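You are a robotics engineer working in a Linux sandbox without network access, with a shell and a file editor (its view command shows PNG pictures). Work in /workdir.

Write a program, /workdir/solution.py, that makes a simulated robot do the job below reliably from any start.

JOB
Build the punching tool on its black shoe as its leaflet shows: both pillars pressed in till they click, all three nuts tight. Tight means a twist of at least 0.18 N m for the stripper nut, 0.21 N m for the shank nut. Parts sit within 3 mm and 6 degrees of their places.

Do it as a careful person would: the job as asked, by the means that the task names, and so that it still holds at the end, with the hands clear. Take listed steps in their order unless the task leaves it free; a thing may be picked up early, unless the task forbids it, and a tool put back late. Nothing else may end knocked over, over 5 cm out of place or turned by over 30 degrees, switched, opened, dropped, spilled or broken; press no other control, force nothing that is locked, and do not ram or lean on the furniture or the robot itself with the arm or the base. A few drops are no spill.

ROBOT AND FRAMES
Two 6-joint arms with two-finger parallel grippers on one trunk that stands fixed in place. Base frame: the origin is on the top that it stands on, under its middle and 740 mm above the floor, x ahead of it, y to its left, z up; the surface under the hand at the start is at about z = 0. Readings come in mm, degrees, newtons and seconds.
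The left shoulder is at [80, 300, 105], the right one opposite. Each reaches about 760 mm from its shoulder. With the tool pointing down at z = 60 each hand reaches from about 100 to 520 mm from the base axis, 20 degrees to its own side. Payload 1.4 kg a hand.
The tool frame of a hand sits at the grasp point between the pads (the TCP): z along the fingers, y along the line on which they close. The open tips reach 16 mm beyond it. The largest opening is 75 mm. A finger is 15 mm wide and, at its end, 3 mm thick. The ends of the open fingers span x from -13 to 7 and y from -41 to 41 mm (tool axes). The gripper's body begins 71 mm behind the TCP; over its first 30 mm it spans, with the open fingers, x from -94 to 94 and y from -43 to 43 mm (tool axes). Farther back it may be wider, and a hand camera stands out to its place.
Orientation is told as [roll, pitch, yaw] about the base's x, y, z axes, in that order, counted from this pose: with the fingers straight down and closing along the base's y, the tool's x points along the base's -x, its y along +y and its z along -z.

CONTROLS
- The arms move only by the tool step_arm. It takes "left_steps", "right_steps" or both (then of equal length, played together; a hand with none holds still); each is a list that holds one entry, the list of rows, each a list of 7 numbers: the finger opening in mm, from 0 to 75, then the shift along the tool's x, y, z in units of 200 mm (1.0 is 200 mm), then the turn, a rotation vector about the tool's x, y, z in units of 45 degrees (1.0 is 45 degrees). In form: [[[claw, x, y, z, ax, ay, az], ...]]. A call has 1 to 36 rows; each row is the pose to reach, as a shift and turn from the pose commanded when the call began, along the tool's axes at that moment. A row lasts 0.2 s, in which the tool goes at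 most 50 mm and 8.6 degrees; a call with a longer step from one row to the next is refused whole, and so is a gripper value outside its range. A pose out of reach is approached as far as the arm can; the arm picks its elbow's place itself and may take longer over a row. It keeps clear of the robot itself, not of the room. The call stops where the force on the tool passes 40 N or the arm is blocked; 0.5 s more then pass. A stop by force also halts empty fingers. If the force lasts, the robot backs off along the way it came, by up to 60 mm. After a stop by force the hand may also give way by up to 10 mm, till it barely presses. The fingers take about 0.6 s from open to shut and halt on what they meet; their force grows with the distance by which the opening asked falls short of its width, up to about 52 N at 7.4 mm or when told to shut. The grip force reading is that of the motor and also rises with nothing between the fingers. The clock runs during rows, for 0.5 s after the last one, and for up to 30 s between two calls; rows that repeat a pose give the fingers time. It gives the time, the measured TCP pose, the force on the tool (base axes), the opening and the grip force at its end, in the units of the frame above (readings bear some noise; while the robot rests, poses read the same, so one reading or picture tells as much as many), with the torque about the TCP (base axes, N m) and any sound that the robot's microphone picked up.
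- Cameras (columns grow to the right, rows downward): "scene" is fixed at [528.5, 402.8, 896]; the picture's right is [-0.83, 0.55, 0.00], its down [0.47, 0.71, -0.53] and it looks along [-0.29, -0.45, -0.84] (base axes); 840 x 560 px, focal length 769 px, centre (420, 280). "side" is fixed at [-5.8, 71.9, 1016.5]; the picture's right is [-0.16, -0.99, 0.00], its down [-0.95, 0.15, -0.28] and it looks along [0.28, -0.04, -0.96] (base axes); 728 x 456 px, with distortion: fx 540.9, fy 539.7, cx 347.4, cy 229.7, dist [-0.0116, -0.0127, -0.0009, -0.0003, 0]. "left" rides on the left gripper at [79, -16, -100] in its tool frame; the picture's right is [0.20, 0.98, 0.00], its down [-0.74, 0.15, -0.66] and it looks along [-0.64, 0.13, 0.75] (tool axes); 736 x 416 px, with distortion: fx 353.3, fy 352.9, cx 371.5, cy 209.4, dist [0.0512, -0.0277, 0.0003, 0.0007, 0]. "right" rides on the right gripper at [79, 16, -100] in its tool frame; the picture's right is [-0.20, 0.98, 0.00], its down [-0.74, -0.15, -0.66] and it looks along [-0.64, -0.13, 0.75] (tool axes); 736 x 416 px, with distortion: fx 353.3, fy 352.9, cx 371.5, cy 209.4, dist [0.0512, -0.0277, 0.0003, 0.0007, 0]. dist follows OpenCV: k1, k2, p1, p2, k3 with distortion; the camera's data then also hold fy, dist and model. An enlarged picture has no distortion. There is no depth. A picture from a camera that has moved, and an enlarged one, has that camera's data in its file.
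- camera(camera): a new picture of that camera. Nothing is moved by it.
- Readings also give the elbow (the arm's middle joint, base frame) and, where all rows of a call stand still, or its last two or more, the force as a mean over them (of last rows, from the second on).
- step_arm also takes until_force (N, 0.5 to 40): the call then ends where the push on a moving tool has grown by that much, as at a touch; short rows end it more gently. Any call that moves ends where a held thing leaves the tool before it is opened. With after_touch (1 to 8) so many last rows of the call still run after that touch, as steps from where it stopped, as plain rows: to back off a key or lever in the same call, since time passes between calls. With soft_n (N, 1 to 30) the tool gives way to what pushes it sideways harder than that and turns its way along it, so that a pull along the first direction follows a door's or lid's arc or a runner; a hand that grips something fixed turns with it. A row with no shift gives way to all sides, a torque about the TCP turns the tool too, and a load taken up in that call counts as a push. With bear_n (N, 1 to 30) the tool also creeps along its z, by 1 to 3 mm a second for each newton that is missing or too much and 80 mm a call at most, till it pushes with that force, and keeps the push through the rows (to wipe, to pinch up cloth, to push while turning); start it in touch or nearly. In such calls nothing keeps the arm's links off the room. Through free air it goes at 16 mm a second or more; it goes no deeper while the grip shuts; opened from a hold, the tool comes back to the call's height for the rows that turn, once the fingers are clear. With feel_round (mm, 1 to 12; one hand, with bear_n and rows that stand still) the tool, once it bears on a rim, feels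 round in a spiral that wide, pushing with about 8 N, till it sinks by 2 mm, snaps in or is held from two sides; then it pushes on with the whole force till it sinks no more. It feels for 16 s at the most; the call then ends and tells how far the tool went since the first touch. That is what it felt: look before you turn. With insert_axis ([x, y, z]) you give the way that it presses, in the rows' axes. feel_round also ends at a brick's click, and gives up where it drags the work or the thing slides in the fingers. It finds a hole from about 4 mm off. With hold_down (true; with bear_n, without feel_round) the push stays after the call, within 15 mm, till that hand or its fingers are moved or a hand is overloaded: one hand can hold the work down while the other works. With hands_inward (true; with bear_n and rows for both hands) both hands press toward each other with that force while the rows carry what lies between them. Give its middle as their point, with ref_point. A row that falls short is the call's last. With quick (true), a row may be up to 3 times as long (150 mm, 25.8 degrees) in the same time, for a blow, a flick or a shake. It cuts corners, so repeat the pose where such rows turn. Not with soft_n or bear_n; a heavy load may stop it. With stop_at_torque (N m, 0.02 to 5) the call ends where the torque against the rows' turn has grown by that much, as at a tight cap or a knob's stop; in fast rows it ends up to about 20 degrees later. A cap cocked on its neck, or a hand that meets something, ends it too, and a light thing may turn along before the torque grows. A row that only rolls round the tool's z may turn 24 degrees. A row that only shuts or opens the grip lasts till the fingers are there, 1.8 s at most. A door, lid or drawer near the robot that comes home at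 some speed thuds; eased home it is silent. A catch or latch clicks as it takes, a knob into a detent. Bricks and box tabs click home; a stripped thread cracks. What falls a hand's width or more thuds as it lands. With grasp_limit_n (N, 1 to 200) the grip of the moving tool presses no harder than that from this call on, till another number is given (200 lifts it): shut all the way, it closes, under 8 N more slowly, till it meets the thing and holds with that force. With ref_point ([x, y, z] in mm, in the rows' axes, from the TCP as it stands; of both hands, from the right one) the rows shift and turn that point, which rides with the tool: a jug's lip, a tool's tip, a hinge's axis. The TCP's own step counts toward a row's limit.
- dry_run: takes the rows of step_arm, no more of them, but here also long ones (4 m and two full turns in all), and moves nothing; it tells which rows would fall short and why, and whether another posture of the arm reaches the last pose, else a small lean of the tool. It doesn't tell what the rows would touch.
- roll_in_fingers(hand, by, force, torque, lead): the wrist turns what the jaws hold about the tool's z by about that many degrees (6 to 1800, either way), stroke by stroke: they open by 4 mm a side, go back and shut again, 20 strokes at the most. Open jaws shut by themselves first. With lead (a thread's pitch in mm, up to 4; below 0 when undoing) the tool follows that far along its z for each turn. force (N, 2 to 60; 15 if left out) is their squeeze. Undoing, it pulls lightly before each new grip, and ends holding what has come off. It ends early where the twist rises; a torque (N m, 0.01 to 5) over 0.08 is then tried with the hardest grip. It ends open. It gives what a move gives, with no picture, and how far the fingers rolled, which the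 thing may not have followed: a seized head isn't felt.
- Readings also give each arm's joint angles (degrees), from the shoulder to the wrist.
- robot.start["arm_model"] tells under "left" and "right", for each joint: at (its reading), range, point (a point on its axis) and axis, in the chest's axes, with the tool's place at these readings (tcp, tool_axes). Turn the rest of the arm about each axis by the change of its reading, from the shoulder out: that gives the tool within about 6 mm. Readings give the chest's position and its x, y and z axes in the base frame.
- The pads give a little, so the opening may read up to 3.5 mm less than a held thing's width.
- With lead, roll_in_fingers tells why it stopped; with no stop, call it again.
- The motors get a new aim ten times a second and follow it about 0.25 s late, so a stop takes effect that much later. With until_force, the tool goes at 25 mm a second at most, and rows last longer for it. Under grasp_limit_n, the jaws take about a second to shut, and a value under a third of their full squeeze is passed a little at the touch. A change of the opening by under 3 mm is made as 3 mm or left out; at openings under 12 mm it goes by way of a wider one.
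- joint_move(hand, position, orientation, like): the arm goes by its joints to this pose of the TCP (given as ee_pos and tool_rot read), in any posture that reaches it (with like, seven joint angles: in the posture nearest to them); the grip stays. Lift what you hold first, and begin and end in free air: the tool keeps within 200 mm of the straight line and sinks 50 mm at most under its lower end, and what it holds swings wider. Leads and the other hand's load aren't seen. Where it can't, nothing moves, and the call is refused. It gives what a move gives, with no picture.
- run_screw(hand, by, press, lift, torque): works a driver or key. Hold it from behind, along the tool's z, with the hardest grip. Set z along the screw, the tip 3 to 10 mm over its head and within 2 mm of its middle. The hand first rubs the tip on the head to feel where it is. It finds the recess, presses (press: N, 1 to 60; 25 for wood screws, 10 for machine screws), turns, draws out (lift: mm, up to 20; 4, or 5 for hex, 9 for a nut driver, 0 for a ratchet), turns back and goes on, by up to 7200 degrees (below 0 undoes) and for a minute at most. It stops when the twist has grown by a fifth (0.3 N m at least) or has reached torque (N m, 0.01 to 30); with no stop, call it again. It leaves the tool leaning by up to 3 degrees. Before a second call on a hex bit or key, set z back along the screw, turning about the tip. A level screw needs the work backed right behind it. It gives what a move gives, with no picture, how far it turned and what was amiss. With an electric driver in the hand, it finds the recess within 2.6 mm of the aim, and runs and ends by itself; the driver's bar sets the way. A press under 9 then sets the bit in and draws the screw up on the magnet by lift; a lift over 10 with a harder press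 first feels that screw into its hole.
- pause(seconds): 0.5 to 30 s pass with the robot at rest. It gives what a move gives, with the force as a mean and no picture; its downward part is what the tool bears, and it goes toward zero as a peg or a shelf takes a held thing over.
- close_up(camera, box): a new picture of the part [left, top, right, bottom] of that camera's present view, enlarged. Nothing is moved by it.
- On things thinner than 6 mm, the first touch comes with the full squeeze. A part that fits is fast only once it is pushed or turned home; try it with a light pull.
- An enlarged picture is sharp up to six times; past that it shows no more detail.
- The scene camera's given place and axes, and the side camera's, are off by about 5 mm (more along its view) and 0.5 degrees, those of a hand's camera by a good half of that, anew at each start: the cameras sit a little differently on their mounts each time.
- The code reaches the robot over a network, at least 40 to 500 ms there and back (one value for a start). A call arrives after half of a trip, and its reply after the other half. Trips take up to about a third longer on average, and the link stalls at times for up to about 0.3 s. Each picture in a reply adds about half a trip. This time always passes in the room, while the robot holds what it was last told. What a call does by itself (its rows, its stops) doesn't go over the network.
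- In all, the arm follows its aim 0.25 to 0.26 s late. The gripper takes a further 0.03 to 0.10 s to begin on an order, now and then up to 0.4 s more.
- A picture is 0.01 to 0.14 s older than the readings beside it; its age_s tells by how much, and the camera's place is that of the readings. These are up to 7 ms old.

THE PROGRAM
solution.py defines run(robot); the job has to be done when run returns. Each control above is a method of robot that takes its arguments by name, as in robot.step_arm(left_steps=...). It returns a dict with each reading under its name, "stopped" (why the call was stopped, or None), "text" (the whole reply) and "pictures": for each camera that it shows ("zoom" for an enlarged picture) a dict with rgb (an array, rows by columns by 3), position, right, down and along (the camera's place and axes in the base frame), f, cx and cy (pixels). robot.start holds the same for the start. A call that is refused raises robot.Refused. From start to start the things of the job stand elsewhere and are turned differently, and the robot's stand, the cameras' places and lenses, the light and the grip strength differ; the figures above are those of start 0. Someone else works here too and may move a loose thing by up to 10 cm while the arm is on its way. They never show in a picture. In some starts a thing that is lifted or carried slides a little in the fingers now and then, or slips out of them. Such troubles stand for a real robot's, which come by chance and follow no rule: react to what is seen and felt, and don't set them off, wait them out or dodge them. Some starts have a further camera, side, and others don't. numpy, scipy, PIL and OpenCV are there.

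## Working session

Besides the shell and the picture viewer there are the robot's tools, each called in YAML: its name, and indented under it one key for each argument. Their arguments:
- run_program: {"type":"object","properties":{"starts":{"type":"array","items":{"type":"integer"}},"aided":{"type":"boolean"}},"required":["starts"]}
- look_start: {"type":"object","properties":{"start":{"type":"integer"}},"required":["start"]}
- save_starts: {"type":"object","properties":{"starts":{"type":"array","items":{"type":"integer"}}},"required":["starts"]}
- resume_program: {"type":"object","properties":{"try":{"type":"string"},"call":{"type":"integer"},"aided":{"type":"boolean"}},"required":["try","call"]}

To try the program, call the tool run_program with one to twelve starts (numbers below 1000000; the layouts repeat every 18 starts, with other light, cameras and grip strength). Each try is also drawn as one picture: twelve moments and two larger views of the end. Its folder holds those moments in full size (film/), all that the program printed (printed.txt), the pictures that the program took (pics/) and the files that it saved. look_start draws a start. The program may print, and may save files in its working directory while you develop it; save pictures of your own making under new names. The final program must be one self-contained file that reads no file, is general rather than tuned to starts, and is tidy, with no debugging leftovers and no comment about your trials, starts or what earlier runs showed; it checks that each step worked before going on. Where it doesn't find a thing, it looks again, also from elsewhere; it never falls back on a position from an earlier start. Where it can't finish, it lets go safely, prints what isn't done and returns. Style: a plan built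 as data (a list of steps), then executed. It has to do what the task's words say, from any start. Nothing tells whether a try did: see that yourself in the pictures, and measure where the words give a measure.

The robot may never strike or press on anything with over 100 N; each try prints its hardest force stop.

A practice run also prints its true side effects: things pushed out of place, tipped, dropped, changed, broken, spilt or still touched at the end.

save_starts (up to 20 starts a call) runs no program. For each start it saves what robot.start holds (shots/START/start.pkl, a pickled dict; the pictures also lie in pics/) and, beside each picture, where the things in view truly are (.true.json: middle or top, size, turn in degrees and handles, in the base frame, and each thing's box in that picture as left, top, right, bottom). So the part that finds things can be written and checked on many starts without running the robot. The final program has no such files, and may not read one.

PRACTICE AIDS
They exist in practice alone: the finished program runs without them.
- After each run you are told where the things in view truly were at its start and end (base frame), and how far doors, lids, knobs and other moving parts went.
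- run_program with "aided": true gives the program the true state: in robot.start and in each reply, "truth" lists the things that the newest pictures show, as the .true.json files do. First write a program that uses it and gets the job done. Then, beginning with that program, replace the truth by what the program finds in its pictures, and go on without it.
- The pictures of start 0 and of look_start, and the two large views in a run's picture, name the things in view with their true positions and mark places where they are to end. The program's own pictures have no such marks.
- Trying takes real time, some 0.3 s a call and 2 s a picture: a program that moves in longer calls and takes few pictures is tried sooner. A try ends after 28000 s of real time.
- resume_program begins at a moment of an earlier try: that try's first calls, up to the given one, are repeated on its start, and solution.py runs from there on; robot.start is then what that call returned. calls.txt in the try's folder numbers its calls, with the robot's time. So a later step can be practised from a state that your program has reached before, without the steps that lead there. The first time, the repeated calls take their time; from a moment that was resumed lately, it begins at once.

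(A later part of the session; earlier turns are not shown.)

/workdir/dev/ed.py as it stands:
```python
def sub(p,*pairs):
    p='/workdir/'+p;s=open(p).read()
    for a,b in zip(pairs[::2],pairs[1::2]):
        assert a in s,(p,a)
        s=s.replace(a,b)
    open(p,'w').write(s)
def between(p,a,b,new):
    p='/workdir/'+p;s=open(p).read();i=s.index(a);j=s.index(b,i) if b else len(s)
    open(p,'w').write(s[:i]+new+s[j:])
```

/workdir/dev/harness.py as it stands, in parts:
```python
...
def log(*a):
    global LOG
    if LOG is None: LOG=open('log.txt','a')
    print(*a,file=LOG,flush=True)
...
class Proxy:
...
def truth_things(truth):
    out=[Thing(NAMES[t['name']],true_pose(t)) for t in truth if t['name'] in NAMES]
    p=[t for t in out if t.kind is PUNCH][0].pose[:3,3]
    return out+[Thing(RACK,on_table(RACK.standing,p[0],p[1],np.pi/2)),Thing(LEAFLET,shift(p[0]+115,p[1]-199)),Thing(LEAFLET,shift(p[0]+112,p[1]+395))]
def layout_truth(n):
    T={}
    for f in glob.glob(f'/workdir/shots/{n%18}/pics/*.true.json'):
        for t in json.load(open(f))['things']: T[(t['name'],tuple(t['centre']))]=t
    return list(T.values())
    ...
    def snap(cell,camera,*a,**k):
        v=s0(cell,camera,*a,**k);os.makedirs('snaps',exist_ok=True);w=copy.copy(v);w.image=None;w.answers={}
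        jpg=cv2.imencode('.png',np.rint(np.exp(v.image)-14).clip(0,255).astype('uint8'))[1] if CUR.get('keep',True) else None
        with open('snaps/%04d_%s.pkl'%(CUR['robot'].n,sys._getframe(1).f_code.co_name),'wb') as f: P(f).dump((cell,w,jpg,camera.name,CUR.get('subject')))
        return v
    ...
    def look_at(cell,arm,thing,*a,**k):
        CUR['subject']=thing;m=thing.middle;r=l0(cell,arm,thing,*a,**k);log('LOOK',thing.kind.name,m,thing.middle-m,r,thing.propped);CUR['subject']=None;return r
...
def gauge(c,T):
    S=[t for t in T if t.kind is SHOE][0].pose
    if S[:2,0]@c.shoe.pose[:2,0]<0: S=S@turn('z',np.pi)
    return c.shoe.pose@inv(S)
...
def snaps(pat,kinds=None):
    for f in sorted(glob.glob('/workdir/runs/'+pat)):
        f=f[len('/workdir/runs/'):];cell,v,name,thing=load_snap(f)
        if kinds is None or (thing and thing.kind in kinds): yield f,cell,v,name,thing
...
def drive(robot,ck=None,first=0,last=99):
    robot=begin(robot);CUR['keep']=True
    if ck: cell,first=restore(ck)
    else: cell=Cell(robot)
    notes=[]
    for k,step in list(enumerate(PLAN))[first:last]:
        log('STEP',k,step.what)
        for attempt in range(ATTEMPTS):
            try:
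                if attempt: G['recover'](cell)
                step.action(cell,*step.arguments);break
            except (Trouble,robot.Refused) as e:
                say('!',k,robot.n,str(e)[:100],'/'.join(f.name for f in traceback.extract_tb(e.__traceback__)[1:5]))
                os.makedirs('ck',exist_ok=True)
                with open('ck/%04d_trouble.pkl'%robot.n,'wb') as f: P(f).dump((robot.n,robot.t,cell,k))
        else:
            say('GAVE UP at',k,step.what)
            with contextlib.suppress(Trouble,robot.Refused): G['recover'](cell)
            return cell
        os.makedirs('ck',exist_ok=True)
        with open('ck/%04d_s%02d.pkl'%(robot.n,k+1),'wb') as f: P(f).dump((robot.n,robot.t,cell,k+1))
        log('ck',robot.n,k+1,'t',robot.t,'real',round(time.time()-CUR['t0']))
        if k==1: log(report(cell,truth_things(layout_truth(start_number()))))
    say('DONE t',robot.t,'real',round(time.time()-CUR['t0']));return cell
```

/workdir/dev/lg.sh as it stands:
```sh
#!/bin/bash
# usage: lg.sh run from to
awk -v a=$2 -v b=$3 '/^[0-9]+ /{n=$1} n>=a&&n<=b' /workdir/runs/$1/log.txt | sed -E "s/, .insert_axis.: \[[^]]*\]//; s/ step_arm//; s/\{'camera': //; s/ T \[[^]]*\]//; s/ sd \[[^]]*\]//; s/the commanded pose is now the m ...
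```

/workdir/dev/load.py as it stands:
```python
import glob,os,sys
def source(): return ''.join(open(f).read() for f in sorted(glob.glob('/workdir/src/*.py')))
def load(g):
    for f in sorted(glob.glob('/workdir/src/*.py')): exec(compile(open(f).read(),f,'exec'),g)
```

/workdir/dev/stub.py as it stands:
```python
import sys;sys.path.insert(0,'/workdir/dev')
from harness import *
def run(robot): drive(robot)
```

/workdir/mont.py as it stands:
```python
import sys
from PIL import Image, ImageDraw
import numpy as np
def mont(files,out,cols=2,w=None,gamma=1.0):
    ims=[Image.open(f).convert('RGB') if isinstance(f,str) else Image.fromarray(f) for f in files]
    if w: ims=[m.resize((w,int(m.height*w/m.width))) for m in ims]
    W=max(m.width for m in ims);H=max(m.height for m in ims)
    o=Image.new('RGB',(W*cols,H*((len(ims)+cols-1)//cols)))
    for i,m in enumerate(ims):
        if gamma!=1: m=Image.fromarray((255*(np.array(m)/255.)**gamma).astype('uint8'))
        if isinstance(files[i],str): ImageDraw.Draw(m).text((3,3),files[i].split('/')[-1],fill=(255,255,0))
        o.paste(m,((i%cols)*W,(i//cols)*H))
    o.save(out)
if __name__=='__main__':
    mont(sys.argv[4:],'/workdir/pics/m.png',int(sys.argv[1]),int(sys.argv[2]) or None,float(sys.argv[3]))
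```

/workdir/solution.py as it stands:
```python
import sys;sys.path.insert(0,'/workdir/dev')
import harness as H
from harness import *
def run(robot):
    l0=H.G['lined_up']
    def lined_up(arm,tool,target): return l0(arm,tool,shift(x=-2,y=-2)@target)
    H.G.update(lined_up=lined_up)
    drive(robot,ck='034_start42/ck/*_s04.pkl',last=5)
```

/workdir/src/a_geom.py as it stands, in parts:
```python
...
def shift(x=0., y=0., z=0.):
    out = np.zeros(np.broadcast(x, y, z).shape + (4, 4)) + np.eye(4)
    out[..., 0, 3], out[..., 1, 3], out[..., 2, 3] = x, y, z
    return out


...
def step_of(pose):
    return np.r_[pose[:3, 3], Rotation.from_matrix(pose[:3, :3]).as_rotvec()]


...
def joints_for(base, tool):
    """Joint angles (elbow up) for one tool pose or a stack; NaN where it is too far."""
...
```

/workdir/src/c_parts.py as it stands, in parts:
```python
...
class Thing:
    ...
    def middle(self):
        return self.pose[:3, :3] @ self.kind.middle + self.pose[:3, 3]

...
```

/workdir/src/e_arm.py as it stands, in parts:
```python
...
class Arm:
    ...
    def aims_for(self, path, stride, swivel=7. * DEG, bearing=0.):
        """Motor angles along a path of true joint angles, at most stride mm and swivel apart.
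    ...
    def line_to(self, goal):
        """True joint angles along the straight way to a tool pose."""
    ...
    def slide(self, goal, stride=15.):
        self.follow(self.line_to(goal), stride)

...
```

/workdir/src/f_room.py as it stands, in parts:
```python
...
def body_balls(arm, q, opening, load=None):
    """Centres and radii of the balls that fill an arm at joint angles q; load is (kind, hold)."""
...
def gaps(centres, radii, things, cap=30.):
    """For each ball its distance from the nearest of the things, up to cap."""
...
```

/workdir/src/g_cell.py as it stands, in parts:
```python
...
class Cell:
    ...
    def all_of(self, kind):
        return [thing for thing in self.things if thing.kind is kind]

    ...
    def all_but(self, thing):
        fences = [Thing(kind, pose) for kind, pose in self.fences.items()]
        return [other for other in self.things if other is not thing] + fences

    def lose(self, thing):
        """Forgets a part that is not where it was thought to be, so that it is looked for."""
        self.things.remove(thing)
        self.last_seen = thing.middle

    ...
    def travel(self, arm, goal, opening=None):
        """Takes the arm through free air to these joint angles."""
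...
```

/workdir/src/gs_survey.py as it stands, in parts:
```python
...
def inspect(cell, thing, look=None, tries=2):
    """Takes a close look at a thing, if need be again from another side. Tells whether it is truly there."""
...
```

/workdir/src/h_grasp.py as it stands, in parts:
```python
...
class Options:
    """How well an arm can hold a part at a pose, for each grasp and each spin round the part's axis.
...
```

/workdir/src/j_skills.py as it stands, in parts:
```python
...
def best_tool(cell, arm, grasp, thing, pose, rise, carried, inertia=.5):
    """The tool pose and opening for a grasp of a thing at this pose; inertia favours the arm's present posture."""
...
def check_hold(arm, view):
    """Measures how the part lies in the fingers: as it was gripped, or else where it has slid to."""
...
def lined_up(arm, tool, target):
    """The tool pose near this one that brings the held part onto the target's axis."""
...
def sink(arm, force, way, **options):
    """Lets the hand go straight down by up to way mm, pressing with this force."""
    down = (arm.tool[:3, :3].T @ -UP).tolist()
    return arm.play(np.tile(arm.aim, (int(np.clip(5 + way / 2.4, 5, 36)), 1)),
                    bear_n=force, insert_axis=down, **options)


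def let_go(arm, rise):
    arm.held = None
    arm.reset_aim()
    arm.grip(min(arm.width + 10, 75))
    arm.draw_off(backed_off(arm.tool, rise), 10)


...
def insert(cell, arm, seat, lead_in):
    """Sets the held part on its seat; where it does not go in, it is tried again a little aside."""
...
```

```bash
cd /workdir; cat src/gs_survey.py; sed -n '1,200p' src/f_room.py
```

```text
# ---------------------------------------------------------------- finding the things

ZONE = (-50, 560, -530, 330)  # where parts may lie: from x, to x, from y, to y
STOCK = {PLATE: 1, RACK: 1, PUNCH: 1, BAR: 1, NUT: 2, SPRING: 2, SHANK: 1, PILLAR: 2, DIE: 1}  # plainest first


def zone_grid(pitch):
    x, y = np.mgrid[ZONE[0]:ZONE[1]:pitch, ZONE[2]:ZONE[3]:pitch].reshape(2, -1)
    return np.c_[x, y, 0 * x]


def plain_view(cell, arm, q, spots):
    """Which spots the hand's camera sees from near enough and from well above, at these joint angles."""
    camera = forward(arm.base, q) @ arm.mount
    screens = [(thing.kind.shape, inv(camera) @ thing.pose, 10.) for thing in cell.things if thing.kind.size[2] > 90]
    sight = camera[:3, 3] - spots
    near = (norm(sight, axis=1) < 500) & (unit(sight)[:, 2] > .6)
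    screens.append((hand_shape(round(arm.width)), inv(arm.mount), 6.))
    near[near] = arm.lens.shows(carry(inv(camera), spots[near]), screens, border=45)
    return near


def scan(cell, middle=(0, 0), reach=np.inf):
    """Views from a tour on which the hands' cameras get to see the table round a middle."""
    spots, views = zone_grid(28.) + 10 * UP, []
    spots = spots[(norm(spots[:, :2] - middle, axis=1) < reach) & (gaps(spots, 0., cell.things) > 0)]
    for arm in cell.arms:
        own = spots[(spots[:, 1] > -30) == (arm.name == 'left')]

        def suits(cameras):
            eyes, sights = cameras[:, :3, 3], cameras[:, :3, :3] @ unit(np.array([0, -.25, 1]))
            aims = eyes - sights * eyes[:, 2:] / sights[:, 2:].clip(None, -.1)
            return (eyes[:, 2] > 220) & (eyes[:, 2] < 420) & (sights[:, 2] < -.75) & (KDTree(own).query(aims)[0] < 60)

        if len(own) > 2:
            cell.park(cell.other(arm))
            stops = cell.lookouts(arm, suits)
            seen = np.array([plain_view(cell, arm, q, own) for q in stops]).reshape(len(stops), len(own))
            while seen.sum(1).max(initial=0) > 2:
                best = np.argmax(seen.sum(1) / (3 + abs(stops - arm.joints).max(1)))
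                with contextlib.suppress(NoWay):
                    cell.travel(arm, stops[best])
                    views.append(cell.snap(arm))
                    seen &= ~seen[best]
                seen[best] = False
    return views


def open_table(view, things):
    """A chart, in cells of 5 pixels, of where the view shows the table free of the robot and these things."""
    rows, columns = np.mgrid[2:view.size[1]:5, 2:view.size[0]:5]
    rays = np.c_[(np.c_[columns.ravel(), rows.ravel()] - view.centre) / view.f, np.ones(rows.size)]
    points = rays * ((2 - view.pose[2, 3]) / np.minimum(rays @ view.pose[2, :3], -.2))[:, None]
    screens = [(thing.kind.shape, inv(view.pose) @ thing.pose, 2.) for thing in things]
    return np.pad(view.shows(points, screens, 0).reshape(rows.shape), 1)


def guesses(view, kind, stance, known):
    """(score, pose) for places, clear of the known things, at which the view may show a thing of this kind."""
    back, grain = inv(view.pose), max(2., norm(kind.size) / 60)
    places, middle = zone_grid(1.25 * grain), Thing(kind, stance).middle
    ahead = carry(back, places + middle)
    keep = view.shows(ahead, border=0, whole=True) & (ahead[:, 2] < grain * view.f)
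    if not keep.any():
        return []
    zoom = view.f / np.median(ahead[keep, 2])
    scale, coloured = max(1, round(grain * zoom)), view.has_colour(kind.colour, zoom)
    share = cv2.blur(coloured, (1 + int(kind.size.min() * zoom),) * 2)
    keep &= share[cells_of(view.project(ahead), 1, share)] > .25
    if not keep.any():
        return []
    free = open_table(view, known)
    places = places[keep & free[cells_of(view.project(ahead), 5, free)]]
    sweep = (-.3, .3) if kind is LEAFLET else (0, 2 * np.pi if stance is kind.lying else 1e-3 if kind.round else np.pi)
    tiles, found = places // (60 * grain), []
    for tile, yaw in itertools.product(np.unique(tiles, axis=0), np.arange(*sweep, 4 * grain / kind.size.max())):
        group = places[(tiles == tile).all(1)]
        centre = group.mean(0)
        _, points, normals = view.outline(kind.shape, back @ on_table(stance, *centre[:2], yaw), whole=True)
        if len(points) < 8:
            continue
        thin = 1 + len(points) // 70
        pixels = view.project(points[::thin] + ((group - centre) @ back[:3, :3].T)[:, None])
        shown = free[cells_of(pixels, 5, free)]
        inner = coloured[cells_of(.6 * pixels + .4 * pixels.mean(1, keepdims=True), 1, coloured)]
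        edges = view.edge_score(pixels, normals[::thin], scale)
        score = (edges * shown).sum(1) * (inner * shown).sum(1) / (.25 + .75 * shown).sum(1) ** 2
        found.append((score.max(), on_table(stance, *group[score.argmax(), :2], yaw)))
    return found


def best_guess(views, kind, stances, known, refused=()):
    """The thing of this kind that the views most likely show, apart from the known and the refused ones."""
    found = [guess for view in views for stance in stances for guess in guesses(view, kind, stance, known)]
    for score, pose in sorted(found, key=lambda guess: -guess[0]):
        thing = Thing(kind, pose)
        if score > (.28 if kind is SHOE else .15) and not thing.overlaps(known) and not any(
                other.kind is kind and norm(other.middle - thing.middle) < 12 for other in refused):
            return thing


def inspect(cell, thing, look=None, tries=2):
    """Takes a close look at a thing, if need be again from another side. Tells whether it is truly there."""
    for arm in sorted(cell.arms, key=lambda arm: norm(thing.middle - arm.base[:3, 3])):
        cell.park(cell.other(arm))
        stops = cell.viewpoints(arm, thing, 150, 330)
        eyes = (forward(arm.base, stops) @ arm.mount)[:, :3, 3]
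        points = carry(thing.pose, (thing.kind.shape.corners + thing.kind.middle) / 2)
        cost = abs(stops - arm.joints).max(1, initial=0) + norm(eyes - thing.middle, axis=1) / 80
        for other in cell.things:
            if other is not thing and norm(other.middle - thing.middle) < 200:
                own = carry(inv(other.pose), points)
                cost += [4 * other.kind.shape.hides(eye, own).mean() for eye in carry(inv(other.pose), eyes)]
        while tries and np.isfinite(cost).any():
            best = np.argmin(cost)
            with contextlib.suppress(NoWay):
                cell.travel(arm, stops[best])
                if look(arm) if look else cell.look_at(arm, thing, 16, SURE):
                    return True
                tries -= 1
            cost[norm(eyes - eyes[best], axis=1) < 90] = np.inf
        if not tries:
            break
    return False


def missing(cell):
    return [kind for kind, count in STOCK.items() for _ in range(count - len(cell.all_of(kind)))]


def pick_out(cell, views, upset):
    """Guesses where the missing things are, also upset ones, and keeps those that a close look bears out."""
    refused = []
    for _ in range(3):
        new = []
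        for kind in missing(cell):
            if kind is PUNCH and cell.all_of(RACK) and not any(other.kind is PUNCH for other in refused):
                thing = Thing(PUNCH, cell.all_of(RACK)[0].pose @ PUNCH.standing)
            else:
                known = cell.things + [Thing(WALL, cell.fences[WALL])]
                thing = best_guess(views, kind, kind.stances if upset else [kind.usual], known, refused)
            if thing:
                new.append(thing)
                cell.things.append(thing)
        for thing in sorted(new, key=lambda thing: thing.middle[1]):
            if not inspect(cell, thing):
                cell.things.remove(thing)
                refused.append(thing)


def find_parts(cell):
    """Looks for whatever is missing: near where it was last seen, then all over the table."""
    first = cell.last_seen is None
    for attempt in range(3):
        if missing(cell):
            cell.fences[UNSEEN] = np.eye(4)
            views = scan(cell) if first or attempt else scan(cell, cell.last_seen[:2], 150)
            if first:
                place_fixtures(cell, views)
            pick_out(cell, views, upset=attempt or not first)
    cell.fences.pop(UNSEEN, None)
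    if missing(cell):
        raise Trouble(f'the {missing(cell)[0].name} is not found')
    edge = min(thing.middle[1] for thing in cell.things) - 150
    cell.fences[SIDE_FENCE] = shift(y=min(cell.fences[SIDE_FENCE][1, 3], edge))


def place_fixtures(cell, views):
    """Measures the camera pole, the leaflet and the one of the next work place, as the hands see them."""
    for thing in cell.all_of(LEAFLET)[:1] + cell.all_of(POLE):
        thing.pose = cell.match(views, thing, [12, 12, 7, 1e-3, 1e-3, .02], 0)[0]
        thing.pose = levelled(thing)
    x, y = cell.all_of(LEAFLET)[0].pose[:2, 3]
    cell.fences[WALL], fits = shift(x + LEAFLET.size[0]), []
    for view, along in itertools.product(views, range(470, 780, 30)) if BACKDROP in cell.fences else ():
        trial = Thing(LEAFLET, shift(x + 10, y + along))
        pose, covariance, support = cell.match([view], trial, [30, 30, 1, 1e-3, 1e-3, .02], 30)
        if support > SURE and covariance[1, 1] < 4:
            fits.append(((support - .4) * len(view.outline(LEAFLET.shape, inv(view.pose) @ pose)[0]), pose))
    if fits:
        cell.things.append(Thing(LEAFLET, levelled(Thing(LEAFLET, max(fits, key=lambda fit: fit[0])[1]))))
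        del cell.fences[BACKDROP]


def find_landmark(cell, kind, known):
    """Looks for a large thing with the fixed cameras, and else with the hands'."""
    for look in (lambda: [cell.snap(camera) for camera in cell.cameras], lambda: scan(cell)):
        thing = best_guess(look(), kind, kind.stances, known)
        if thing:
            return thing
    raise Trouble(f'the {kind.name} is not found')


def find_shoe_again(cell):
    """Looks for a shoe that is no longer where it was."""
    shoe = cell.shoe
    if not inspect(cell, shoe):
        found = find_landmark(cell, SHOE, [thing for thing in cell.all_but(shoe) if thing.seat is None
                                           and thing.kind not in cell.fences]).pose
        cell.move_thing(shoe, found if found[:3, 0] @ shoe.pose[:3, 0] > 0 else found @ turn('z', np.pi))
        if not inspect(cell, shoe):
            raise Trouble('the shoe is not found')
    cell.anchor, cell.shoe_in_doubt = levelled(shoe), False


def get_bearings(cell):
    """Finds the leaflet and the shoe, and learns on the shoe by how much the arms' readings are off."""
    cell.things = [thing for thing in cell.things if thing.kind in (POLE, FOOT)]
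    for arm in cell.arms:
        cell.calibrate_mount(arm)
        cell.park(arm)
    for kind in (LEAFLET, SHOE):
        cell.things.append(find_landmark(cell, kind, cell.things))
    x = cell.all_of(LEAFLET)[0].pose[0, 3] - 15
    cell.fences.update({BACKDROP: shift(x), WALL: shift(x + LEAFLET.size[0])})
    records = []
    for arm in cell.arms:
        cell.calibrate(arm, records)
        cell.park(arm)


# ---------------------------------------------------------------- keeping clear of things

@functools.cache
def hand_balls(side, opening):
    """Balls that fill the fingers, the gripper and its camera, in the tool frame."""
    finger = np.vstack([
        beads((4, 4, -10), (5, 1.4, 14.6), (-4.4, 1.4, 14.6), (-24, 4, -10), radius=1.4, pitch=5),
        beads((5, 6, -11), (5, 3.6, 2), (-14, 3.6, 2), (-25, 6, -11), radius=1.4, pitch=7),
        beads((2, 6, -22), (-30, 6, -22), radius=5.5, pitch=9),
        beads((0, 9, -36), (-40, 9, -36), radius=8.5, pitch=12),
        beads((-3, 12, -54), (-62, 12, -54), radius=13, pitch=16)]) + [0, opening / 2, 0, 0]
    eye = CAMERA_Y[side]
    body = [beads((-82, y, z), (-2, y, z), radius=18, pitch=20) for y in (-31, 0, 31) for z in (-74, -92)]
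    return np.vstack([finger, finger * [1, -1, 1, 1], *body, [(84, eye, -107, 25)],
                      beads((-10, 0, -125), (70, eye, -115), radius=15, pitch=20),
                      beads((-44, 0, -120), (-44, 0, -166), radius=42, pitch=30)])


ARM_BALLS = [(1, beads((0, 0, 165), (0, 0, UPPER_ARM), radius=48, pitch=50)),
             (2, beads((-45, 0, 0), (FOREARM[0], 0, FOREARM[1]), radius=42, pitch=50)),
             (3, np.array([(0, 0, 45, 50.)]))]


def load_balls(kind):
    """Balls that fill a part, in its own frame."""
    half = kind.size / 2
    if kind.round:
        radius = min(half[0], half[2])
        return beads((0, 0, radius / 2), (0, 0, 2 * kind.middle[2] - radius / 2), radius=half[0], pitch=8)
    edge = min(half[2], 8)
    x, y = half[:2] - edge / 2
    return beads((x, y, edge), (-x, y, edge), (-x, -y, edge), (x, -y, edge), (x, y, edge), radius=edge, pitch=14)


def body_balls(arm, q, opening, load=None):
    """Centres and radii of the balls that fill an arm at joint angles q; load is (kind, hold)."""
    frames = links(arm.base, q)
    groups = [(frames[5], hand_balls(arm.name, round(opening)))] + [(frames[k], balls) for k, balls in ARM_BALLS]
    if load:
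        groups.append((frames[5] @ load[1], load_balls(load[0])))
    return (np.concatenate([carry(frame, balls[:, :3]) for frame, balls in groups], -2),
            np.concatenate([balls[:, 3] for _, balls in groups]))


def gaps(centres, radii, things, cap=30.):
    """For each ball its distance from the nearest of the things, up to cap."""
    radii = np.broadcast_to(radii, centres.shape[:-1])
    out = np.full(radii.shape, cap)
    flat, reach = centres.reshape(-1, 3), radii.max() + cap
    low, high = flat.min(0) - reach, flat.max(0) + reach
    for thing in things:
        corners = thing.corners
        first, last = corners.min(0), corners.max(0)
        if (first < high).all() and (last > low).all():
            near = (np.maximum(first - centres, centres - last).max(-1) < radii + cap)
            gap = thing.kind.shape.distance(carry(inv(thing.pose), centres[near])) - radii[near]
            out[near] = np.minimum(out[near], gap)
    return out


def find_way(arm, goal, room, rng, margin=14.):
    """Joint angles to pass on the way to a goal so that room(path) keeps a margin, save near the ends."""
    start = arm.joints
    ends = room(np.array([start, goal])) - 1.5

    def clear(a, b):
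        path = np.linspace(a, b, 3 + int(abs(b - a).max() / (2.2 * DEG)))
        need = np.minimum(margin, np.minimum(ends[0] + 2 * margin * abs(path - start).max(1),
                                             ends[1] + 2 * margin * abs(path - goal).max(1)))
        return all((room(path[k::3]) >= need[k::3]).all() for k in (1, 2, 0))

    if clear(start, goal):
        return [goal]
    trees = [[[start]], [[goal]]]
    for attempt in range(250):
        grown, other = trees[attempt % 2], trees[1 - attempt % 2]
        branch = grown[rng.integers(len(grown)) if attempt > 12 else 0]
        span = rng.uniform(.3, 1.) * (1 + attempt / 60)
        via = (branch[-1] + rng.uniform(0, .5) * (other[0][0] - branch[-1])
               + span * (np.array([0, -14, -6, 0, 0, 0]) + rng.normal(size=6) * [5, 7, 9, 12, 8, 10]) * DEG)
        via = via.clip(JOINT_LOW + 6 * DEG, JOINT_HIGH - 6 * DEG)
        if not clear(branch[-1], via):
            continue
        grown.append(branch + [via])
        for twig in sorted(other, key=lambda twig: len(twig) + norm(twig[-1] - via))[:3]:
            if clear(via, twig[-1]):
                way = (grown[-1] + twig[::-1])[::1 if attempt % 2 == 0 else -1]
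                for k in range(len(way) - 2, 0, -1):
                    if clear(way[k - 1], way[k + 1]):
                        del way[k]
                return way[1:]
    if margin > 10:
        return find_way(arm, goal, room, rng, margin / 2)
    raise NoWay('no clear way for the arm')
```

```bash
cd /workdir; cat > /tmp/e.py <<'E'
from ed import *
between('src/j_skills.py','@replanning\ndef bring_over','def circle','''@replanning
def bring_over(cell, arm, rests):
    """Carries the held part to just above the easiest of these resting poses, and gives that one.

    A part that has slid in the fingers may have to be let go a little higher.
    """
    thing = arm.held
    for rise in (0, 5, 12, 20):
        poses = shift(z=rise) @ np.array(rests)
        costs = [Options(arm, [arm.grasp], pose, cell.all_but(thing), 30, True).best[0] for pose in poses]
        if np.isfinite(costs).any():
            break
    rest = poses[np.argmin(costs)]
    tool = lined_up(arm, best_tool(cell, arm, arm.grasp, thing, rest, 30, True)[0], rest)
    cell.travel(arm, joints_for(arm.base, shift(z=30) @ tool))
    with contextlib.suppress(Trouble):
        check_hold(arm, cell.snap(arm, thing.corners, 8))
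    arm.vet(arm.aims_for(arm.line_to(lined_up(arm, tool, rest)), 10))
    arm.slide(shift(z=5) @ lined_up(arm, tool, rest), 10)
    return shift(z=-rise) @ rest


def set_down(cell, arm, rests):
    """Lays or stands the held part on the table."""
    thing, rest = arm.held, bring_over(cell, arm, rests)
    sink(arm, 3, thing.middle[2] - Thing(thing.kind, rest).middle[2])
    let_go(arm, APPROACH)
    thing.pose = rest
    if not cell.look_at(arm, thing, 12) and not inspect(cell, thing):
        cell.lose(thing)


''')
E
cd dev; PYTHONPATH=. python /tmp/e.py; cd ..; ls runs/034_start39/film; grep -n "leaflet" runs/034_start39/*.txt | head -3 | cut -c1-200; dev/lg.sh 034_start39 440 456 200 | grep -v '   fit'; python mont.py 4 470 1 runs/034_start39/film/*
```

```text
00_0s.png
01_50s.png
02_76s.png
03_119s.png
04_172s.png
05_242s.png
06_336s.png
07_419s.png
08_576s.png
09_794s.png
10_882s.png
11_1022s.png
440 left t 783.2 rows 1  [332.5, 194.5, 69.7] [-0.1, -4.4, -20.6] F [-1.2, -0.3, 0.4] w 24.2 0.0  
442 left t 785.7 rows 6  [331.5, 195.5, 18.2] [0.4, -3.9, -20.6] F [1.5, -0.6, 2.6] w 24.0 0.1  
443 left t 787.0 rows 1 {'grasp_limit_n': 200} [331.2, 195.2, 17.7] [0.2, -3.6, -20.6] F [-0.9, 0.3, 2.5] w 15.2 55.1  
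445 left t 788.9 rows 3  [332.2, 195.5, 57.5] [0.1, -3.2, -20.5] F [-0.9, -0.3, -1.9] w 15.2 55.0  
446 close_up 'left', 'box': [156, 112, 548, 334]}
448 left t 792.9 rows 10  [217.3, 70.2, 104.7] [-8.3, -4.8, -1.3] F [0.8, 0.1, -0.2] w 0.0 42.0 stopped in row 8 (left hand): the held thing left the tool;  stopped in row 8 (left hand): the held thin
>> ! 10 448 the pillar has slipped out of the fingers mount/set_down/attempt/bring_over
449 joint_move left t 794.0 rows 0  [217.3, 70.2, 104.7] [-8.3, -4.8, -1.3] F [-0.1, -0.1, 0.3] w 0.0 41.8  
450 joint_move right t 795.1 rows 0  [201.5, -354.4, 211.2] [-2.1, -36.4, -16.4] F [-0.6, 0.3, -0.2] w 0.0 41.0  
452 left t 798.1 rows 9  [212.6, 358.3, 220.4] [0.2, -41.1, 21.3] F [0.6, -3.4, -1.7] w 0.0 41.4  
454 left t 803.6 rows 19  [297.7, 250.7, 239.7] [-13.8, 49.5, 109.1] F [1.0, -0.3, 0.5] w 0.0 41.6  
455 close_up 'left', 'box': [0, 0, 736, 416]}
```

View /workdir/pics/m.png

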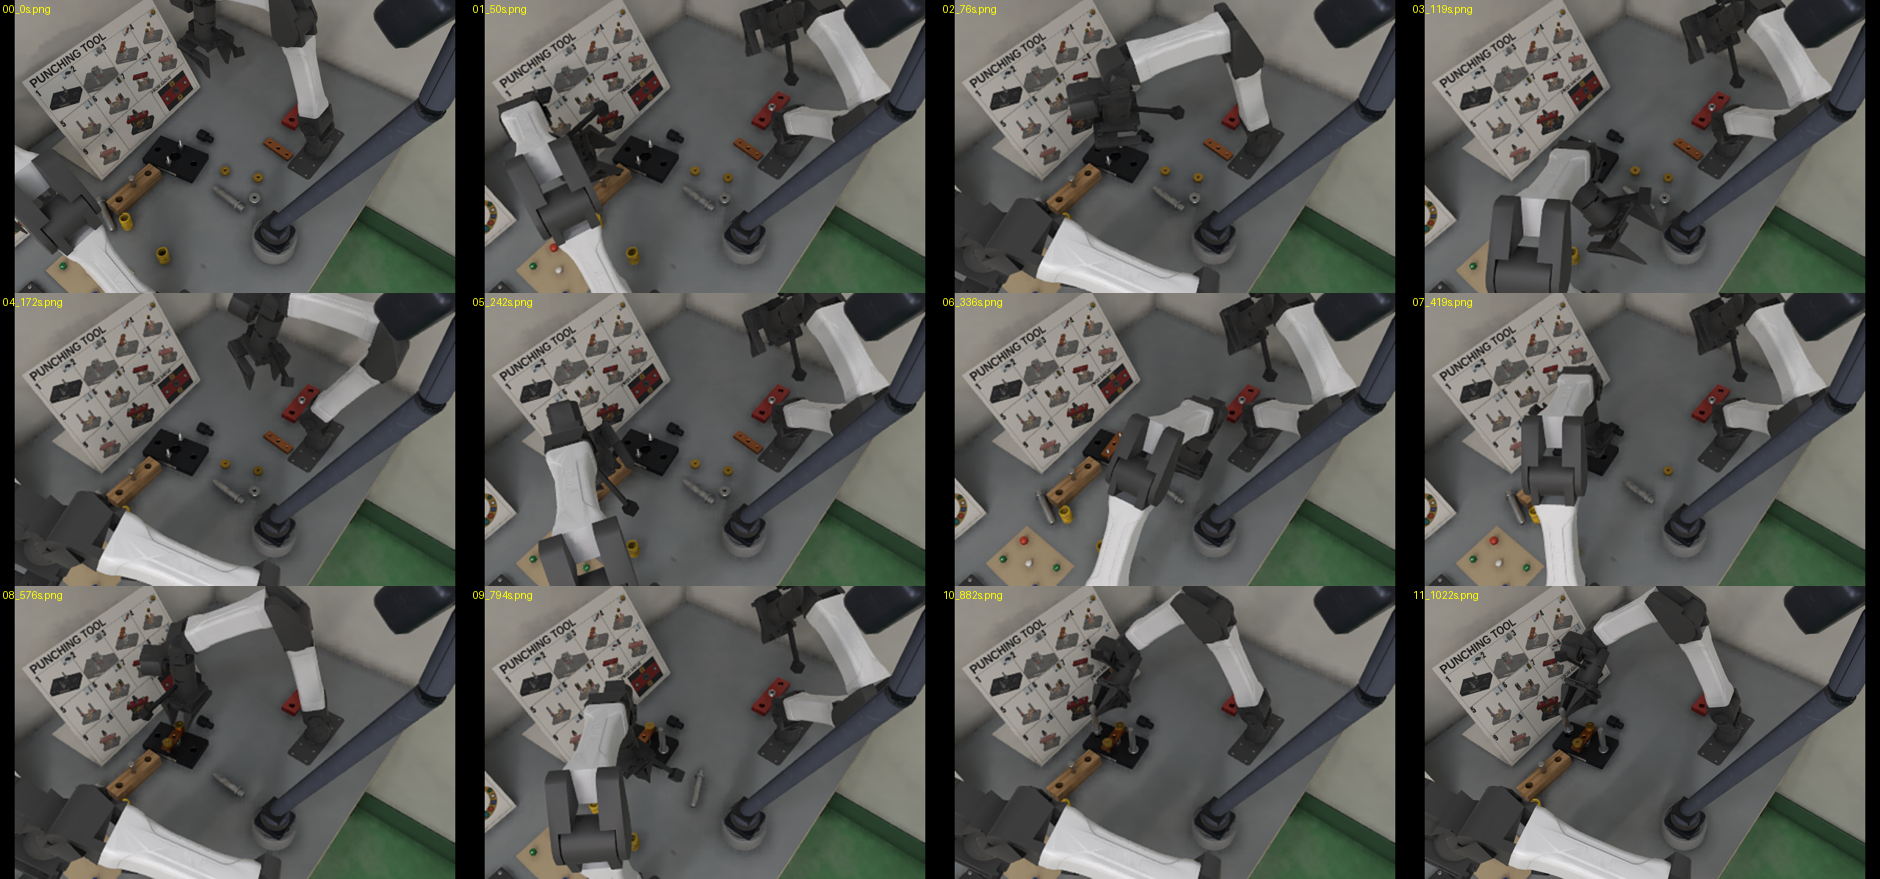

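```bash
cd /workdir; cat > /tmp/t.py <<'E'
import sys;sys.path.insert(0,'/workdir/dev')
from harness import *
for f,cell,v,name,thing in snaps('034_start39/snaps/0[56]*_insert.pkl'):
    arm=cell.arms[name=='right'];L=cell.all_of(LEAFLET)[0]
    c,r=body_balls(arm,arm.joints,arm.width);g=gaps(c,r,[L],60.);k=g.argmin()
    T=truth_things(layout_truth(39));Gg=gauge(cell,T);Lt=[t for t in T if t.kind is LEAFLET][0]
    print(f[-15:],np.degrees(arm.joints).round(),'gap',g[k].round(1),'ball',k,len(g),c[k].round(),r[k],'leaflet',L.pose[:3,3].round(),np.degrees(np.arctan2(L.pose[1,0],L.pose[0,0])).round(1),'true',(Gg@Lt.pose)[:3,3].round(),step_of(Gg)[5]/DEG)
E
OMP_NUM_THREADS=1 python /tmp/t.py; dev/lg.sh 034_start39 520 620 150 | grep -v '   fit' | grep -v close_up | head -50; python - <<'E'
import json,glob
for f in glob.glob('/workdir/shots/3/pics/*.true.json'):
    for t in json.load(open(f))['things']:
        if 'leaflet' in t['name']: print(t)
E
```

```text
0506_insert.pkl [ 14.  34.  97.  43. -68.  97.] gap 34.1 ball 102 134 [ 453. -133.   66.] 18.0 leaflet [472. -87.   0.] 3.3 true [ 474. -104.    0.] 0.16268267924247173
0509_insert.pkl [ 14.  35.  97.  42. -68.  97.] gap 31.3 ball 102 134 [ 455. -131.   64.] 18.0 leaflet [472. -87.   0.] 3.3 true [ 475. -102.    1.] 0.28037584765187945
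0517_insert.pkl [ 14.  35.  97.  41. -69.  98.] gap 29.4 ball 102 134 [ 458. -127.   67.] 18.0 leaflet [472. -87.   0.] 3.3 true [ 475. -102.    2.] 0.3317905677737787
0520_insert.pkl [ 14.  34.  98.  41. -67.  98.] gap 31.4 ball 102 134 [ 454. -131.   63.] 18.0 leaflet [472. -87.   0.] 3.3 true [ 475. -101.    2.] 0.41751575369424854
0528_insert.pkl [ 14.  34.  97.  41. -68.  98.] gap 31.5 ball 102 134 [ 457. -128.   70.] 18.0 leaflet [472. -87.   0.] 3.3 true [ 475. -101.    2.] 0.41557038204856095
0531_insert.pkl [ 14.  35.  96.  44. -67.  97.] gap 30.9 ball 102 134 [ 456. -131.   65.] 18.0 leaflet [472. -87.   0.] 3.3 true [ 475. -102.    2.] 0.3482688893062045
0570_insert.pkl [ 14.  34.  96.  44. -68.  97.] gap 34.9 ball 102 134 [ 454. -130.   71.] 18.0 leaflet [472. -87.   0.] 3.3 true [ 475. -103.    2.] 0.19319853432352233
0573_insert.pkl [ 15.  33.  96.  42. -63.  99.] gap 32.3 ball 102 134 [ 456. -129.   68.] 18.0 leaflet [472. -87.   0.] 3.3 true [ 475. -101.    1.] 0.420800920284259
0589_insert.pkl [ 15.  33.  97.  42. -64.  99.] gap 35.6 ball 102 134 [ 453. -128.   71.] 18.0 leaflet [472. -87.   0.] 3.3 true [ 475. -102.    2.] 0.3665963030732848
0592_insert.pkl [ 15.  33.  97.  43. -63.  99.] gap 35.0 ball 102 134 [ 453. -128.   70.] 18.0 leaflet [472. -87.   0.] 3.3 true [ 474. -101.    2.] 0.48943479928675415
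0600_insert.pkl [ 15.  33.  97.  41. -65.  98.] gap 34.2 ball 102 134 [ 454. -127.   69.] 18.0 leaflet [472. -87.   0.] 3.3 true [ 475. -102.    2.] 0.37568864613160874
0603_insert.pkl [ 15.  33.  96.  43. -63.  99.] gap 34.7 ball 102 134 [ 454. -128.   70.] 18.0 leaflet [472. -87.   0.] 3.3 true [ 475. -102.    2.] 0.37090947666683577
522 right t 898.3 rows 1  [404.3, -39.1, 107.4] [-4.3, 67.9, -81.8] F [-2.5, -0.4, -0.3] w 15.2 55.0  
523 right t 901.8 rows 13 {'bear_n': 4, 'grasp_limit_n': 200} [406.3, -37.2, 100.6] [-0.2, 69.3, -77.8] F [-1.4, 0.0, 2.4] w 15.2 55.2  
524 joint_move right t 902.9 rows 0  [406.5, -37.7, 100.8] [-0.1, 69.3, -77.7] F [0.5, 1.0, 0.7] w 15.2 55.0  
525 right t 904.0 rows 1 {'grasp_limit_n': 200} [406.5, -37.7, 100.7] [-0.2, 69.3, -77.8] F [0.5, 0.6, -0.5] w 15.2 55.0  
527 right t 905.9 rows 3  [408.3, -39.3, 116.9] [-1.4, 69.3, -79.3] F [-4.4, 0.1, -2.1] w 15.2 55.3  
530 right t 909.0 rows 2  [406.9, -41.1, 111.2] [-5.0, 68.0, -82.4] F [-6.0, 2.1, -0.8] w 15.2 55.0  
533 right t 911.8 rows 2  [406.4, -40.3, 105.8] [-4.5, 68.1, -81.9] F [0.9, 0.1, -0.6] w 15.2 55.4  
534 right t 915.2 rows 12 {'bear_n': 4, 'grasp_limit_n': 200} [407.4, -39.1, 100.5] [-1.9, 69.6, -79.5] F [-0.6, -0.4, 2.2] w 15.2 54.8  
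535 joint_move right t 916.3 rows 0  [407.9, -39.6, 100.6] [-1.8, 69.6, -79.5] F [-1.8, 0.5, 0.0] w 15.2 54.9  
536 right t 917.4 rows 1 {'grasp_limit_n': 200} [407.3, -39.1, 100.5] [-1.8, 69.6, -79.4] F [-0.2, -0.5, 0.9] w 15.2 54.9  
538 right t 919.3 rows 3  [408.3, -39.1, 115.1] [-2.5, 69.7, -80.2] F [-1.3, -0.2, -3.2] w 15.2 54.8  
>> ! 10 538 the pillar does not go onto its seat mount/attempt/insert
539 joint_move left t 920.4 rows 0  [212.9, 359.1, 219.3] [0.1, -41.0, 21.8] F [1.2, -0.3, 0.1] w 25.2 0.0  
540 joint_move right t 921.5 rows 0  [407.8, -39.7, 109.7] [-3.5, 68.2, -81.3] F [0.7, -0.6, -0.6] w 15.2 55.0  
542 right t 923.4 rows 3  [408.6, -40.6, 128.1] [-4.3, 68.2, -82.2] F [-4.3, 0.1, -2.4] w 15.2 55.2  
544 right t 928.2 rows 16  [275.7, -290.8, 43.0] [-4.7, -23.3, -40.4] F [3.9, -0.8, -0.7] w 15.2 55.0  
548 right t 931.2 rows 3  [275.5, -290.0, 17.6] [-5.2, -22.5, -40.5] F [0.1, 0.0, -1.5] w 15.2 54.9  
549 right t 933.5 rows 7 {'bear_n': 3} [275.4, -289.9, 15.4] [-5.1, -22.6, -40.5] F [-2.0, 0.4, 4.1] w 15.2 55.2  
550 right t 934.9 rows 1  [277.7, -290.3, 14.5] [-4.5, -23.0, -40.9] F [0.3, 0.3, 1.6] w 25.2 0.1  
551 joint_move right t 936.0 rows 0  [277.4, -290.2, 14.5] [-4.6, -22.9, -40.8] F [-0.3, 0.6, 0.0] w 25.2 0.1  
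553 right t 938.8 rows 6  [267.5, -281.8, 61.6] [-4.7, -23.1, -40.5] F [-3.5, -3.3, -2.2] w 25.2 0.0  
   settle 0.77
LOOK pillar [ 310.08 -310.08   10.92] [ 0.2  -3.98  0.65] True False
556 right t 942.2 rows 5  [201.6, -351.7, 211.0] [-1.9, -36.1, -16.9] F [0.9, 2.7, -2.6] w 25.2 0.2  
LEG pillar right tilt 68 cost 5.9 seat 0s
557 right t 943.9 rows 1  [200.6, -351.8, 211.1] [-1.9, -36.1, -16.8] F [1.1, 1.3, -0.6] w 36.0 0.2  
559 right t 946.3 rows 5  [267.1, -282.3, 56.5] [-4.6, -22.3, -40.5] F [-1.4, -1.8, 0.2] w 36.0 0.0  
   settle 0.77
LOOK pillar [ 310.27 -314.05   11.57] [-0.13  0.53  0.23] True False
562 right t 949.6 rows 5  [275.7, -289.4, 13.4] [-4.6, -22.1, -41.0] F [1.7, 3.5, 3.9] w 36.0 0.0  
563 right t 950.8 rows 1 {'grasp_limit_n': 200} [275.3, -290.6, 13.2] [-4.9, -22.3, -40.9] F [0.9, 1.0, 1.2] w 15.2 54.9  
565 right t 952.7 rows 3  [273.9, -291.4, 54.3] [-5.4, -22.0, -40.6] F [0.0, 0.8, -2.9] w 15.2 55.1  
568 right t 960.8 rows 30  [405.3, -39.2, 118.3] [-5.7, 68.5, -83.0] F [-3.5, -1.3, -1.9] w 15.2 55.2  
572 right t 964.1 rows 3  [404.5, -34.3, 105.8] [-3.4, 63.6, -80.8] F [2.7, -1.8, 0.0] w 15.2 54.9  
575 right t 966.8 rows 2  [404.9, -36.2, 106.1] [-0.9, 64.0, -78.3] F [0.5, -0.2, -0.8] w 15.2 55.1  
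577 right t 968.5 rows 2  [402.8, -35.1, 105.5] [-1.3, 64.1, -78.2] F [-0.8, -0.1, 0.2] w 15.2 55.1  
579 right t 970.2 rows 2  [403.3, -34.1, 105.5] [-3.1, 64.1, -80.3] F [2.4, -2.0, 3.6] w 15.2 55.3  
581 right t 971.8 rows 2  [403.3, -35.3, 105.3] [-2.0, 64.4, -79.4] F [3.7, -1.3, 4.1] w 15.2 54.9  
583 right t 973.6 rows 2  [403.0, -35.0, 105.2] [-1.9, 64.3, -79.2] F [-1.1, -0.4, 1.8] w 15.2 55.1  
584 right t 977.2 rows 14 {'bear_n': 4, 'grasp_limit_n': 200} [403.0, -35.0, 105.1] [-1.9, 64.6, -79.3] F [0.8, -0.3, 3.9] w 15.2 55.6  
585 joint_move right t 978.4 rows 0  [403.2, -34.9, 105.8] [-1.9, 64.8, -79.2] F [1.6, 0.1, -0.8] w 15.2 54.8  
586 right t 979.4 rows 1 {'grasp_limit_n': 200} [403.4, -35.2, 105.5] [-1.9, 64.7, -79.3] F [-0.3, -0.3, -1.3] w 15.2 54.9  
588 right t 980.9 rows 1  [402.7, -34.8, 110.8] [-3.4, 64.8, -80.7] F [3.3, -0.6, -3.1] w 15.2 55.5  
591 right t 983.4 rows 1  [401.5, -33.5, 107.1] [-3.3, 63.4, -80.4] F [5.3, -0.9, -2.4] w 15.2 55.1  
594 right t 986.1 rows 2  [402.3, -35.6, 105.8] [-2.3, 63.6, -79.4] F [0.2, 0.7, 2.3] w 15.2 55.4  
595 right t 989.8 rows 14 {'bear_n': 4, 'grasp_limit_n': 200} [402.8, -34.1, 104.8] [-1.1, 65.9, -78.3] F [-3.3, -1.9, 4.6] w 15.2 55.0  
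596 joint_move right t 990.9 rows 0  [403.4, -34.5, 105.2] [-1.0, 66.2, -78.5] F [0.8, 0.0, -0.2] w 15.2 54.7  
597 right t 992.0 rows 1 {'grasp_limit_n': 200} [403.4, -34.6, 105.0] [-1.1, 66.2, -78.5] F [0.6, -1.3, 0.4] w 15.2 54.6  
599 right t 993.5 rows 1  [403.6, -36.5, 110.6] [-2.2, 66.3, -79.7] F [-5.6, 1.1, -1.5] w 15.2 55.2  
602 right t 996.0 rows 1  [402.9, -33.9, 108.2] [-3.9, 63.4, -81.0] F [6.1, -0.7, -3.5] w 15.2 55.4  
```

```bash
cd /workdir; python - <<'E'
import cv2,glob,numpy as np
F=sorted(glob.glob('runs/034_start39/film/*'));a=cv2.imread(F[0],0).astype(np.float32);print(a.shape)
for f in F:
    b=cv2.imread(f,0).astype(np.float32);o=[]
    for (x,y) in ((80,130),(200,50),(170,260)):
        t=a[y-25:y+25,x-25:x+25];r=cv2.matchTemplate(b[y-40:y+40,x-40:x+40],t,cv2.TM_CCOEFF_NORMED);k=np.unravel_index(r.argmax(),r.shape);o.append((int(k[1]-15),int(k[0]-15),round(float(r.max()),2)))
    print(f[-12:],o)
E
```

```text
(400, 640)
lm/00_0s.png [(0, 0, 1.0), (0, 0, 1.0), (0, 0, 1.0)]
m/01_50s.png [(0, 0, 0.58), (0, 0, 0.98), (-15, 11, 0.18)]
m/02_76s.png [(0, 0, 0.99), (0, 0, 0.88), (0, 0, 0.95)]
/03_119s.png [(0, 0, 0.99), (0, 0, 0.98), (5, 12, 0.36)]
/04_172s.png [(0, 0, 0.99), (0, 0, 0.98), (0, 0, 0.95)]
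/05_242s.png [(0, 0, 0.99), (0, 0, 0.98), (-9, -14, 0.21)]
/06_336s.png [(0, 0, 0.99), (0, 0, 0.98), (0, 0, 0.95)]
/07_419s.png [(0, 0, 0.99), (0, 0, 0.98), (-1, 0, 0.4)]
/08_576s.png [(0, 0, 0.99), (0, 0, 0.97), (0, 0, 0.95)]
/09_794s.png [(0, 0, 0.99), (0, 0, 0.98), (-8, -15, 0.34)]
/10_882s.png [(0, 0, 0.99), (0, 0, 0.91), (0, 0, 0.91)]
11_1022s.png [(0, 0, 1.0), (0, 0, 0.74), (0, 0, 0.94)]
```

```bash
cd /workdir; cp dev/stub.py solution.py; cat > /tmp/e.py <<'E'
from ed import *
sub('dev/harness.py',"except (Trouble,robot.Refused) as e:","except Exception as e:\n                if not isinstance(e,Trouble): log(traceback.format_exc())")
E
cd dev; PYTHONPATH=. python /tmp/e.py
```

```text
(no output)
```

run_program:
  starts: [56,57]

```text
start 56: the program ran to its end; ended at 1090 s after 715 calls; force stops 0; side effects: none; picture: runs/039_start56/film.png
truly, at the start (base frame, mm): die shoe middle [217.0, 88.0, 28.0], turned 106.0 degrees; die spring middle [347.0, -73.0, 22.0], turned -74.0 degrees; die spring middle [315.0, 206.0, 22.0], turned 25.0 degrees; round die middle [348.0, 50.0, 11.0], turned 76.0 degrees; stripper bar middle [440.0, -64.0, 5.0], turned 4.0 degrees; punch plate middle [373.0, -275.0, 13.0], turned 91.0 degrees; round punch middle [400.0, 145.0, 37.0], turned -90.0 degrees; guide pillar middle [325.0, -155.0, 11.0], turned -147.0 degrees; stripper nut middle [462.0, -291.0, 7.0], turned 10.0 degrees; guide pillar middle [426.0, 60.0, 11.0], turned -130.0 degrees; stripper nut middle [443.0, -178.0, 7.0], turned -179.0 degrees; shank nut middle [57.0, -143.0, 15.0], turned 28.0 degrees; round stone middle [384.0, 322.0, 10.0], turned -90.0 degrees; hexagon stone middle [386.0, 378.0, 9.0], turned -76.0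 degrees; small round stone middle [332.0, 350.0, 9.0], turned -90.0 degrees; hexagon stone middle [278.0, 320.0, 9.0], turned -50.0 degrees
truly, at the end (base frame, mm): die shoe middle [217.0, 88.0, 28.0], turned 106.0 degrees; die spring middle [201.0, 140.0, 46.0], turned -58.0 degrees; die spring middle [233.0, 34.0, 46.0], turned -3.0 degrees; round die middle [217.0, 87.0, 21.0], turned 111.0 degrees; stripper bar middle [217.0, 87.0, 39.0], turned -74.0 degrees; punch plate middle [217.0, 87.0, 81.0], turned 106.0 degrees; round punch middle [217.0, 88.0, 72.0], turned -138.0 degrees; guide pillar middle [233.0, 35.0, 55.0], turned -64.0 degrees; stripper nut middle [246.0, 96.0, 51.0], turned 53.0 degrees; guide pillar middle [202.0, 140.0, 55.0], turned 76.0 degrees; stripper nut middle [188.0, 79.0, 51.0], turned -158.0 degrees; shank nut middle [217.0, 87.0, 107.0], turned 145.0 degrees; square stone middle [280.0, 380.0, 9.0], turned -70.0 degrees; hexagon stone middle [278.0, 320.0, 9.0], turned -50.0 degrees; small round stone middle [332.0, 350.0, 9.0], turned -90.0 degrees; round stone middle [384.0, 322.0, 10.0], turned -90.0 degrees
! 2 154 the fingers missed the die mount/take
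DONE t 1089.9 real 1375

start 57: the program ran to its end; ended at 600 s after 298 calls; force stops 0; side effects: none; picture: runs/039_start57/film.png
truly, at the start (base frame, mm): die shoe middle [340.0, -41.0, 28.0], turned -169.0 degrees; die spring middle [172.0, 180.0, 22.0], turned -67.0 degrees; die spring middle [298.0, 172.0, 22.0], turned -22.0 degrees; round die middle [100.0, -64.0, 11.0], turned -31.0 degrees; stripper bar middle [143.0, -235.0, 5.0], turned 84.0 degrees; punch plate middle [170.0, -396.0, 13.0], turned -88.0 degrees; round punch middle [350.0, 95.0, 37.0], turned -90.0 degrees; guide pillar middle [360.0, 185.0, 11.0], turned 159.0 degrees; stripper nut middle [130.0, -123.0, 7.0], turned -70.0 degrees; guide pillar middle [153.0, -28.0, 11.0], turned -5.0 degrees; stripper nut middle [211.0, -89.0, 7.0], turned 55.0 degrees; shank nut middle [322.0, -143.0, 15.0], turned 3.0 degrees; round stone middle [334.0, 272.0, 10.0], turned -90.0 degrees; hexagon stone middle [336.0, 328.0, 9.0], turned -76.0 degrees; small round stone middle [282.0, 300.0, 9.0], turned -90.0 degrees; square stone middle [230.0, 330.0, 9.0], turned -70.0 degrees
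truly, at the end (base frame, mm): die shoe middle [340.0, -41.0, 28.0], turned -169.0 degrees; die spring middle [172.0, 180.0, 22.0], turned -67.0 degrees; die spring middle [298.0, 172.0, 22.0], turned -22.0 degrees; round die middle [339.0, -41.0, 21.0], turned 10.0 degrees; stripper bar middle [143.0, -235.0, 5.0], turned 84.0 degrees; punch plate middle [170.0, -396.0, 13.0], turned -88.0 degrees; round punch middle [350.0, 95.0, 37.0], turned -90.0 degrees; guide pillar middle [360.0, 185.0, 11.0], turned 159.0 degrees; stripper nut middle [130.0, -123.0, 7.0], turned -70.0 degrees; guide pillar middle [153.0, -28.0, 11.0], turned -5.0 degrees; stripper nut middle [211.0, -89.0, 7.0], turned 55.0 degrees; shank nut middle [322.0, -143.0, 15.0], turned 3.0 degrees; square stone middle [230.0, 330.0, 9.0], turned -70.0 degrees; hexagon stone middle [228.0, 270.0, 9.0], turned -50.0 degrees; small round stone middle [282.0, 300.0, 9.0], turned -90.0 degrees; hexagon stone middle [336.0, 328.0, 9.0], turned -76.0 degrees
! 3 286 there is no way to bring the stripper bar to its seat mount/next_leg/next_leg/first_leg
! 3 290 there is no way to bring the stripper bar to its seat mount/next_leg/next_leg/first_leg
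! 3 292 there is no way to bring the stripper bar to its seat mount/next_leg/next_leg/first_leg
! 3 294 there is no way to bring the stripper bar to its seat mount/next_leg/next_leg/first_leg
! 3 296 there is no way to bring the stripper bar to its seat mount/next_leg/next_leg/first_leg
GAVE UP at 3 lay the stripper bar on the studs
```

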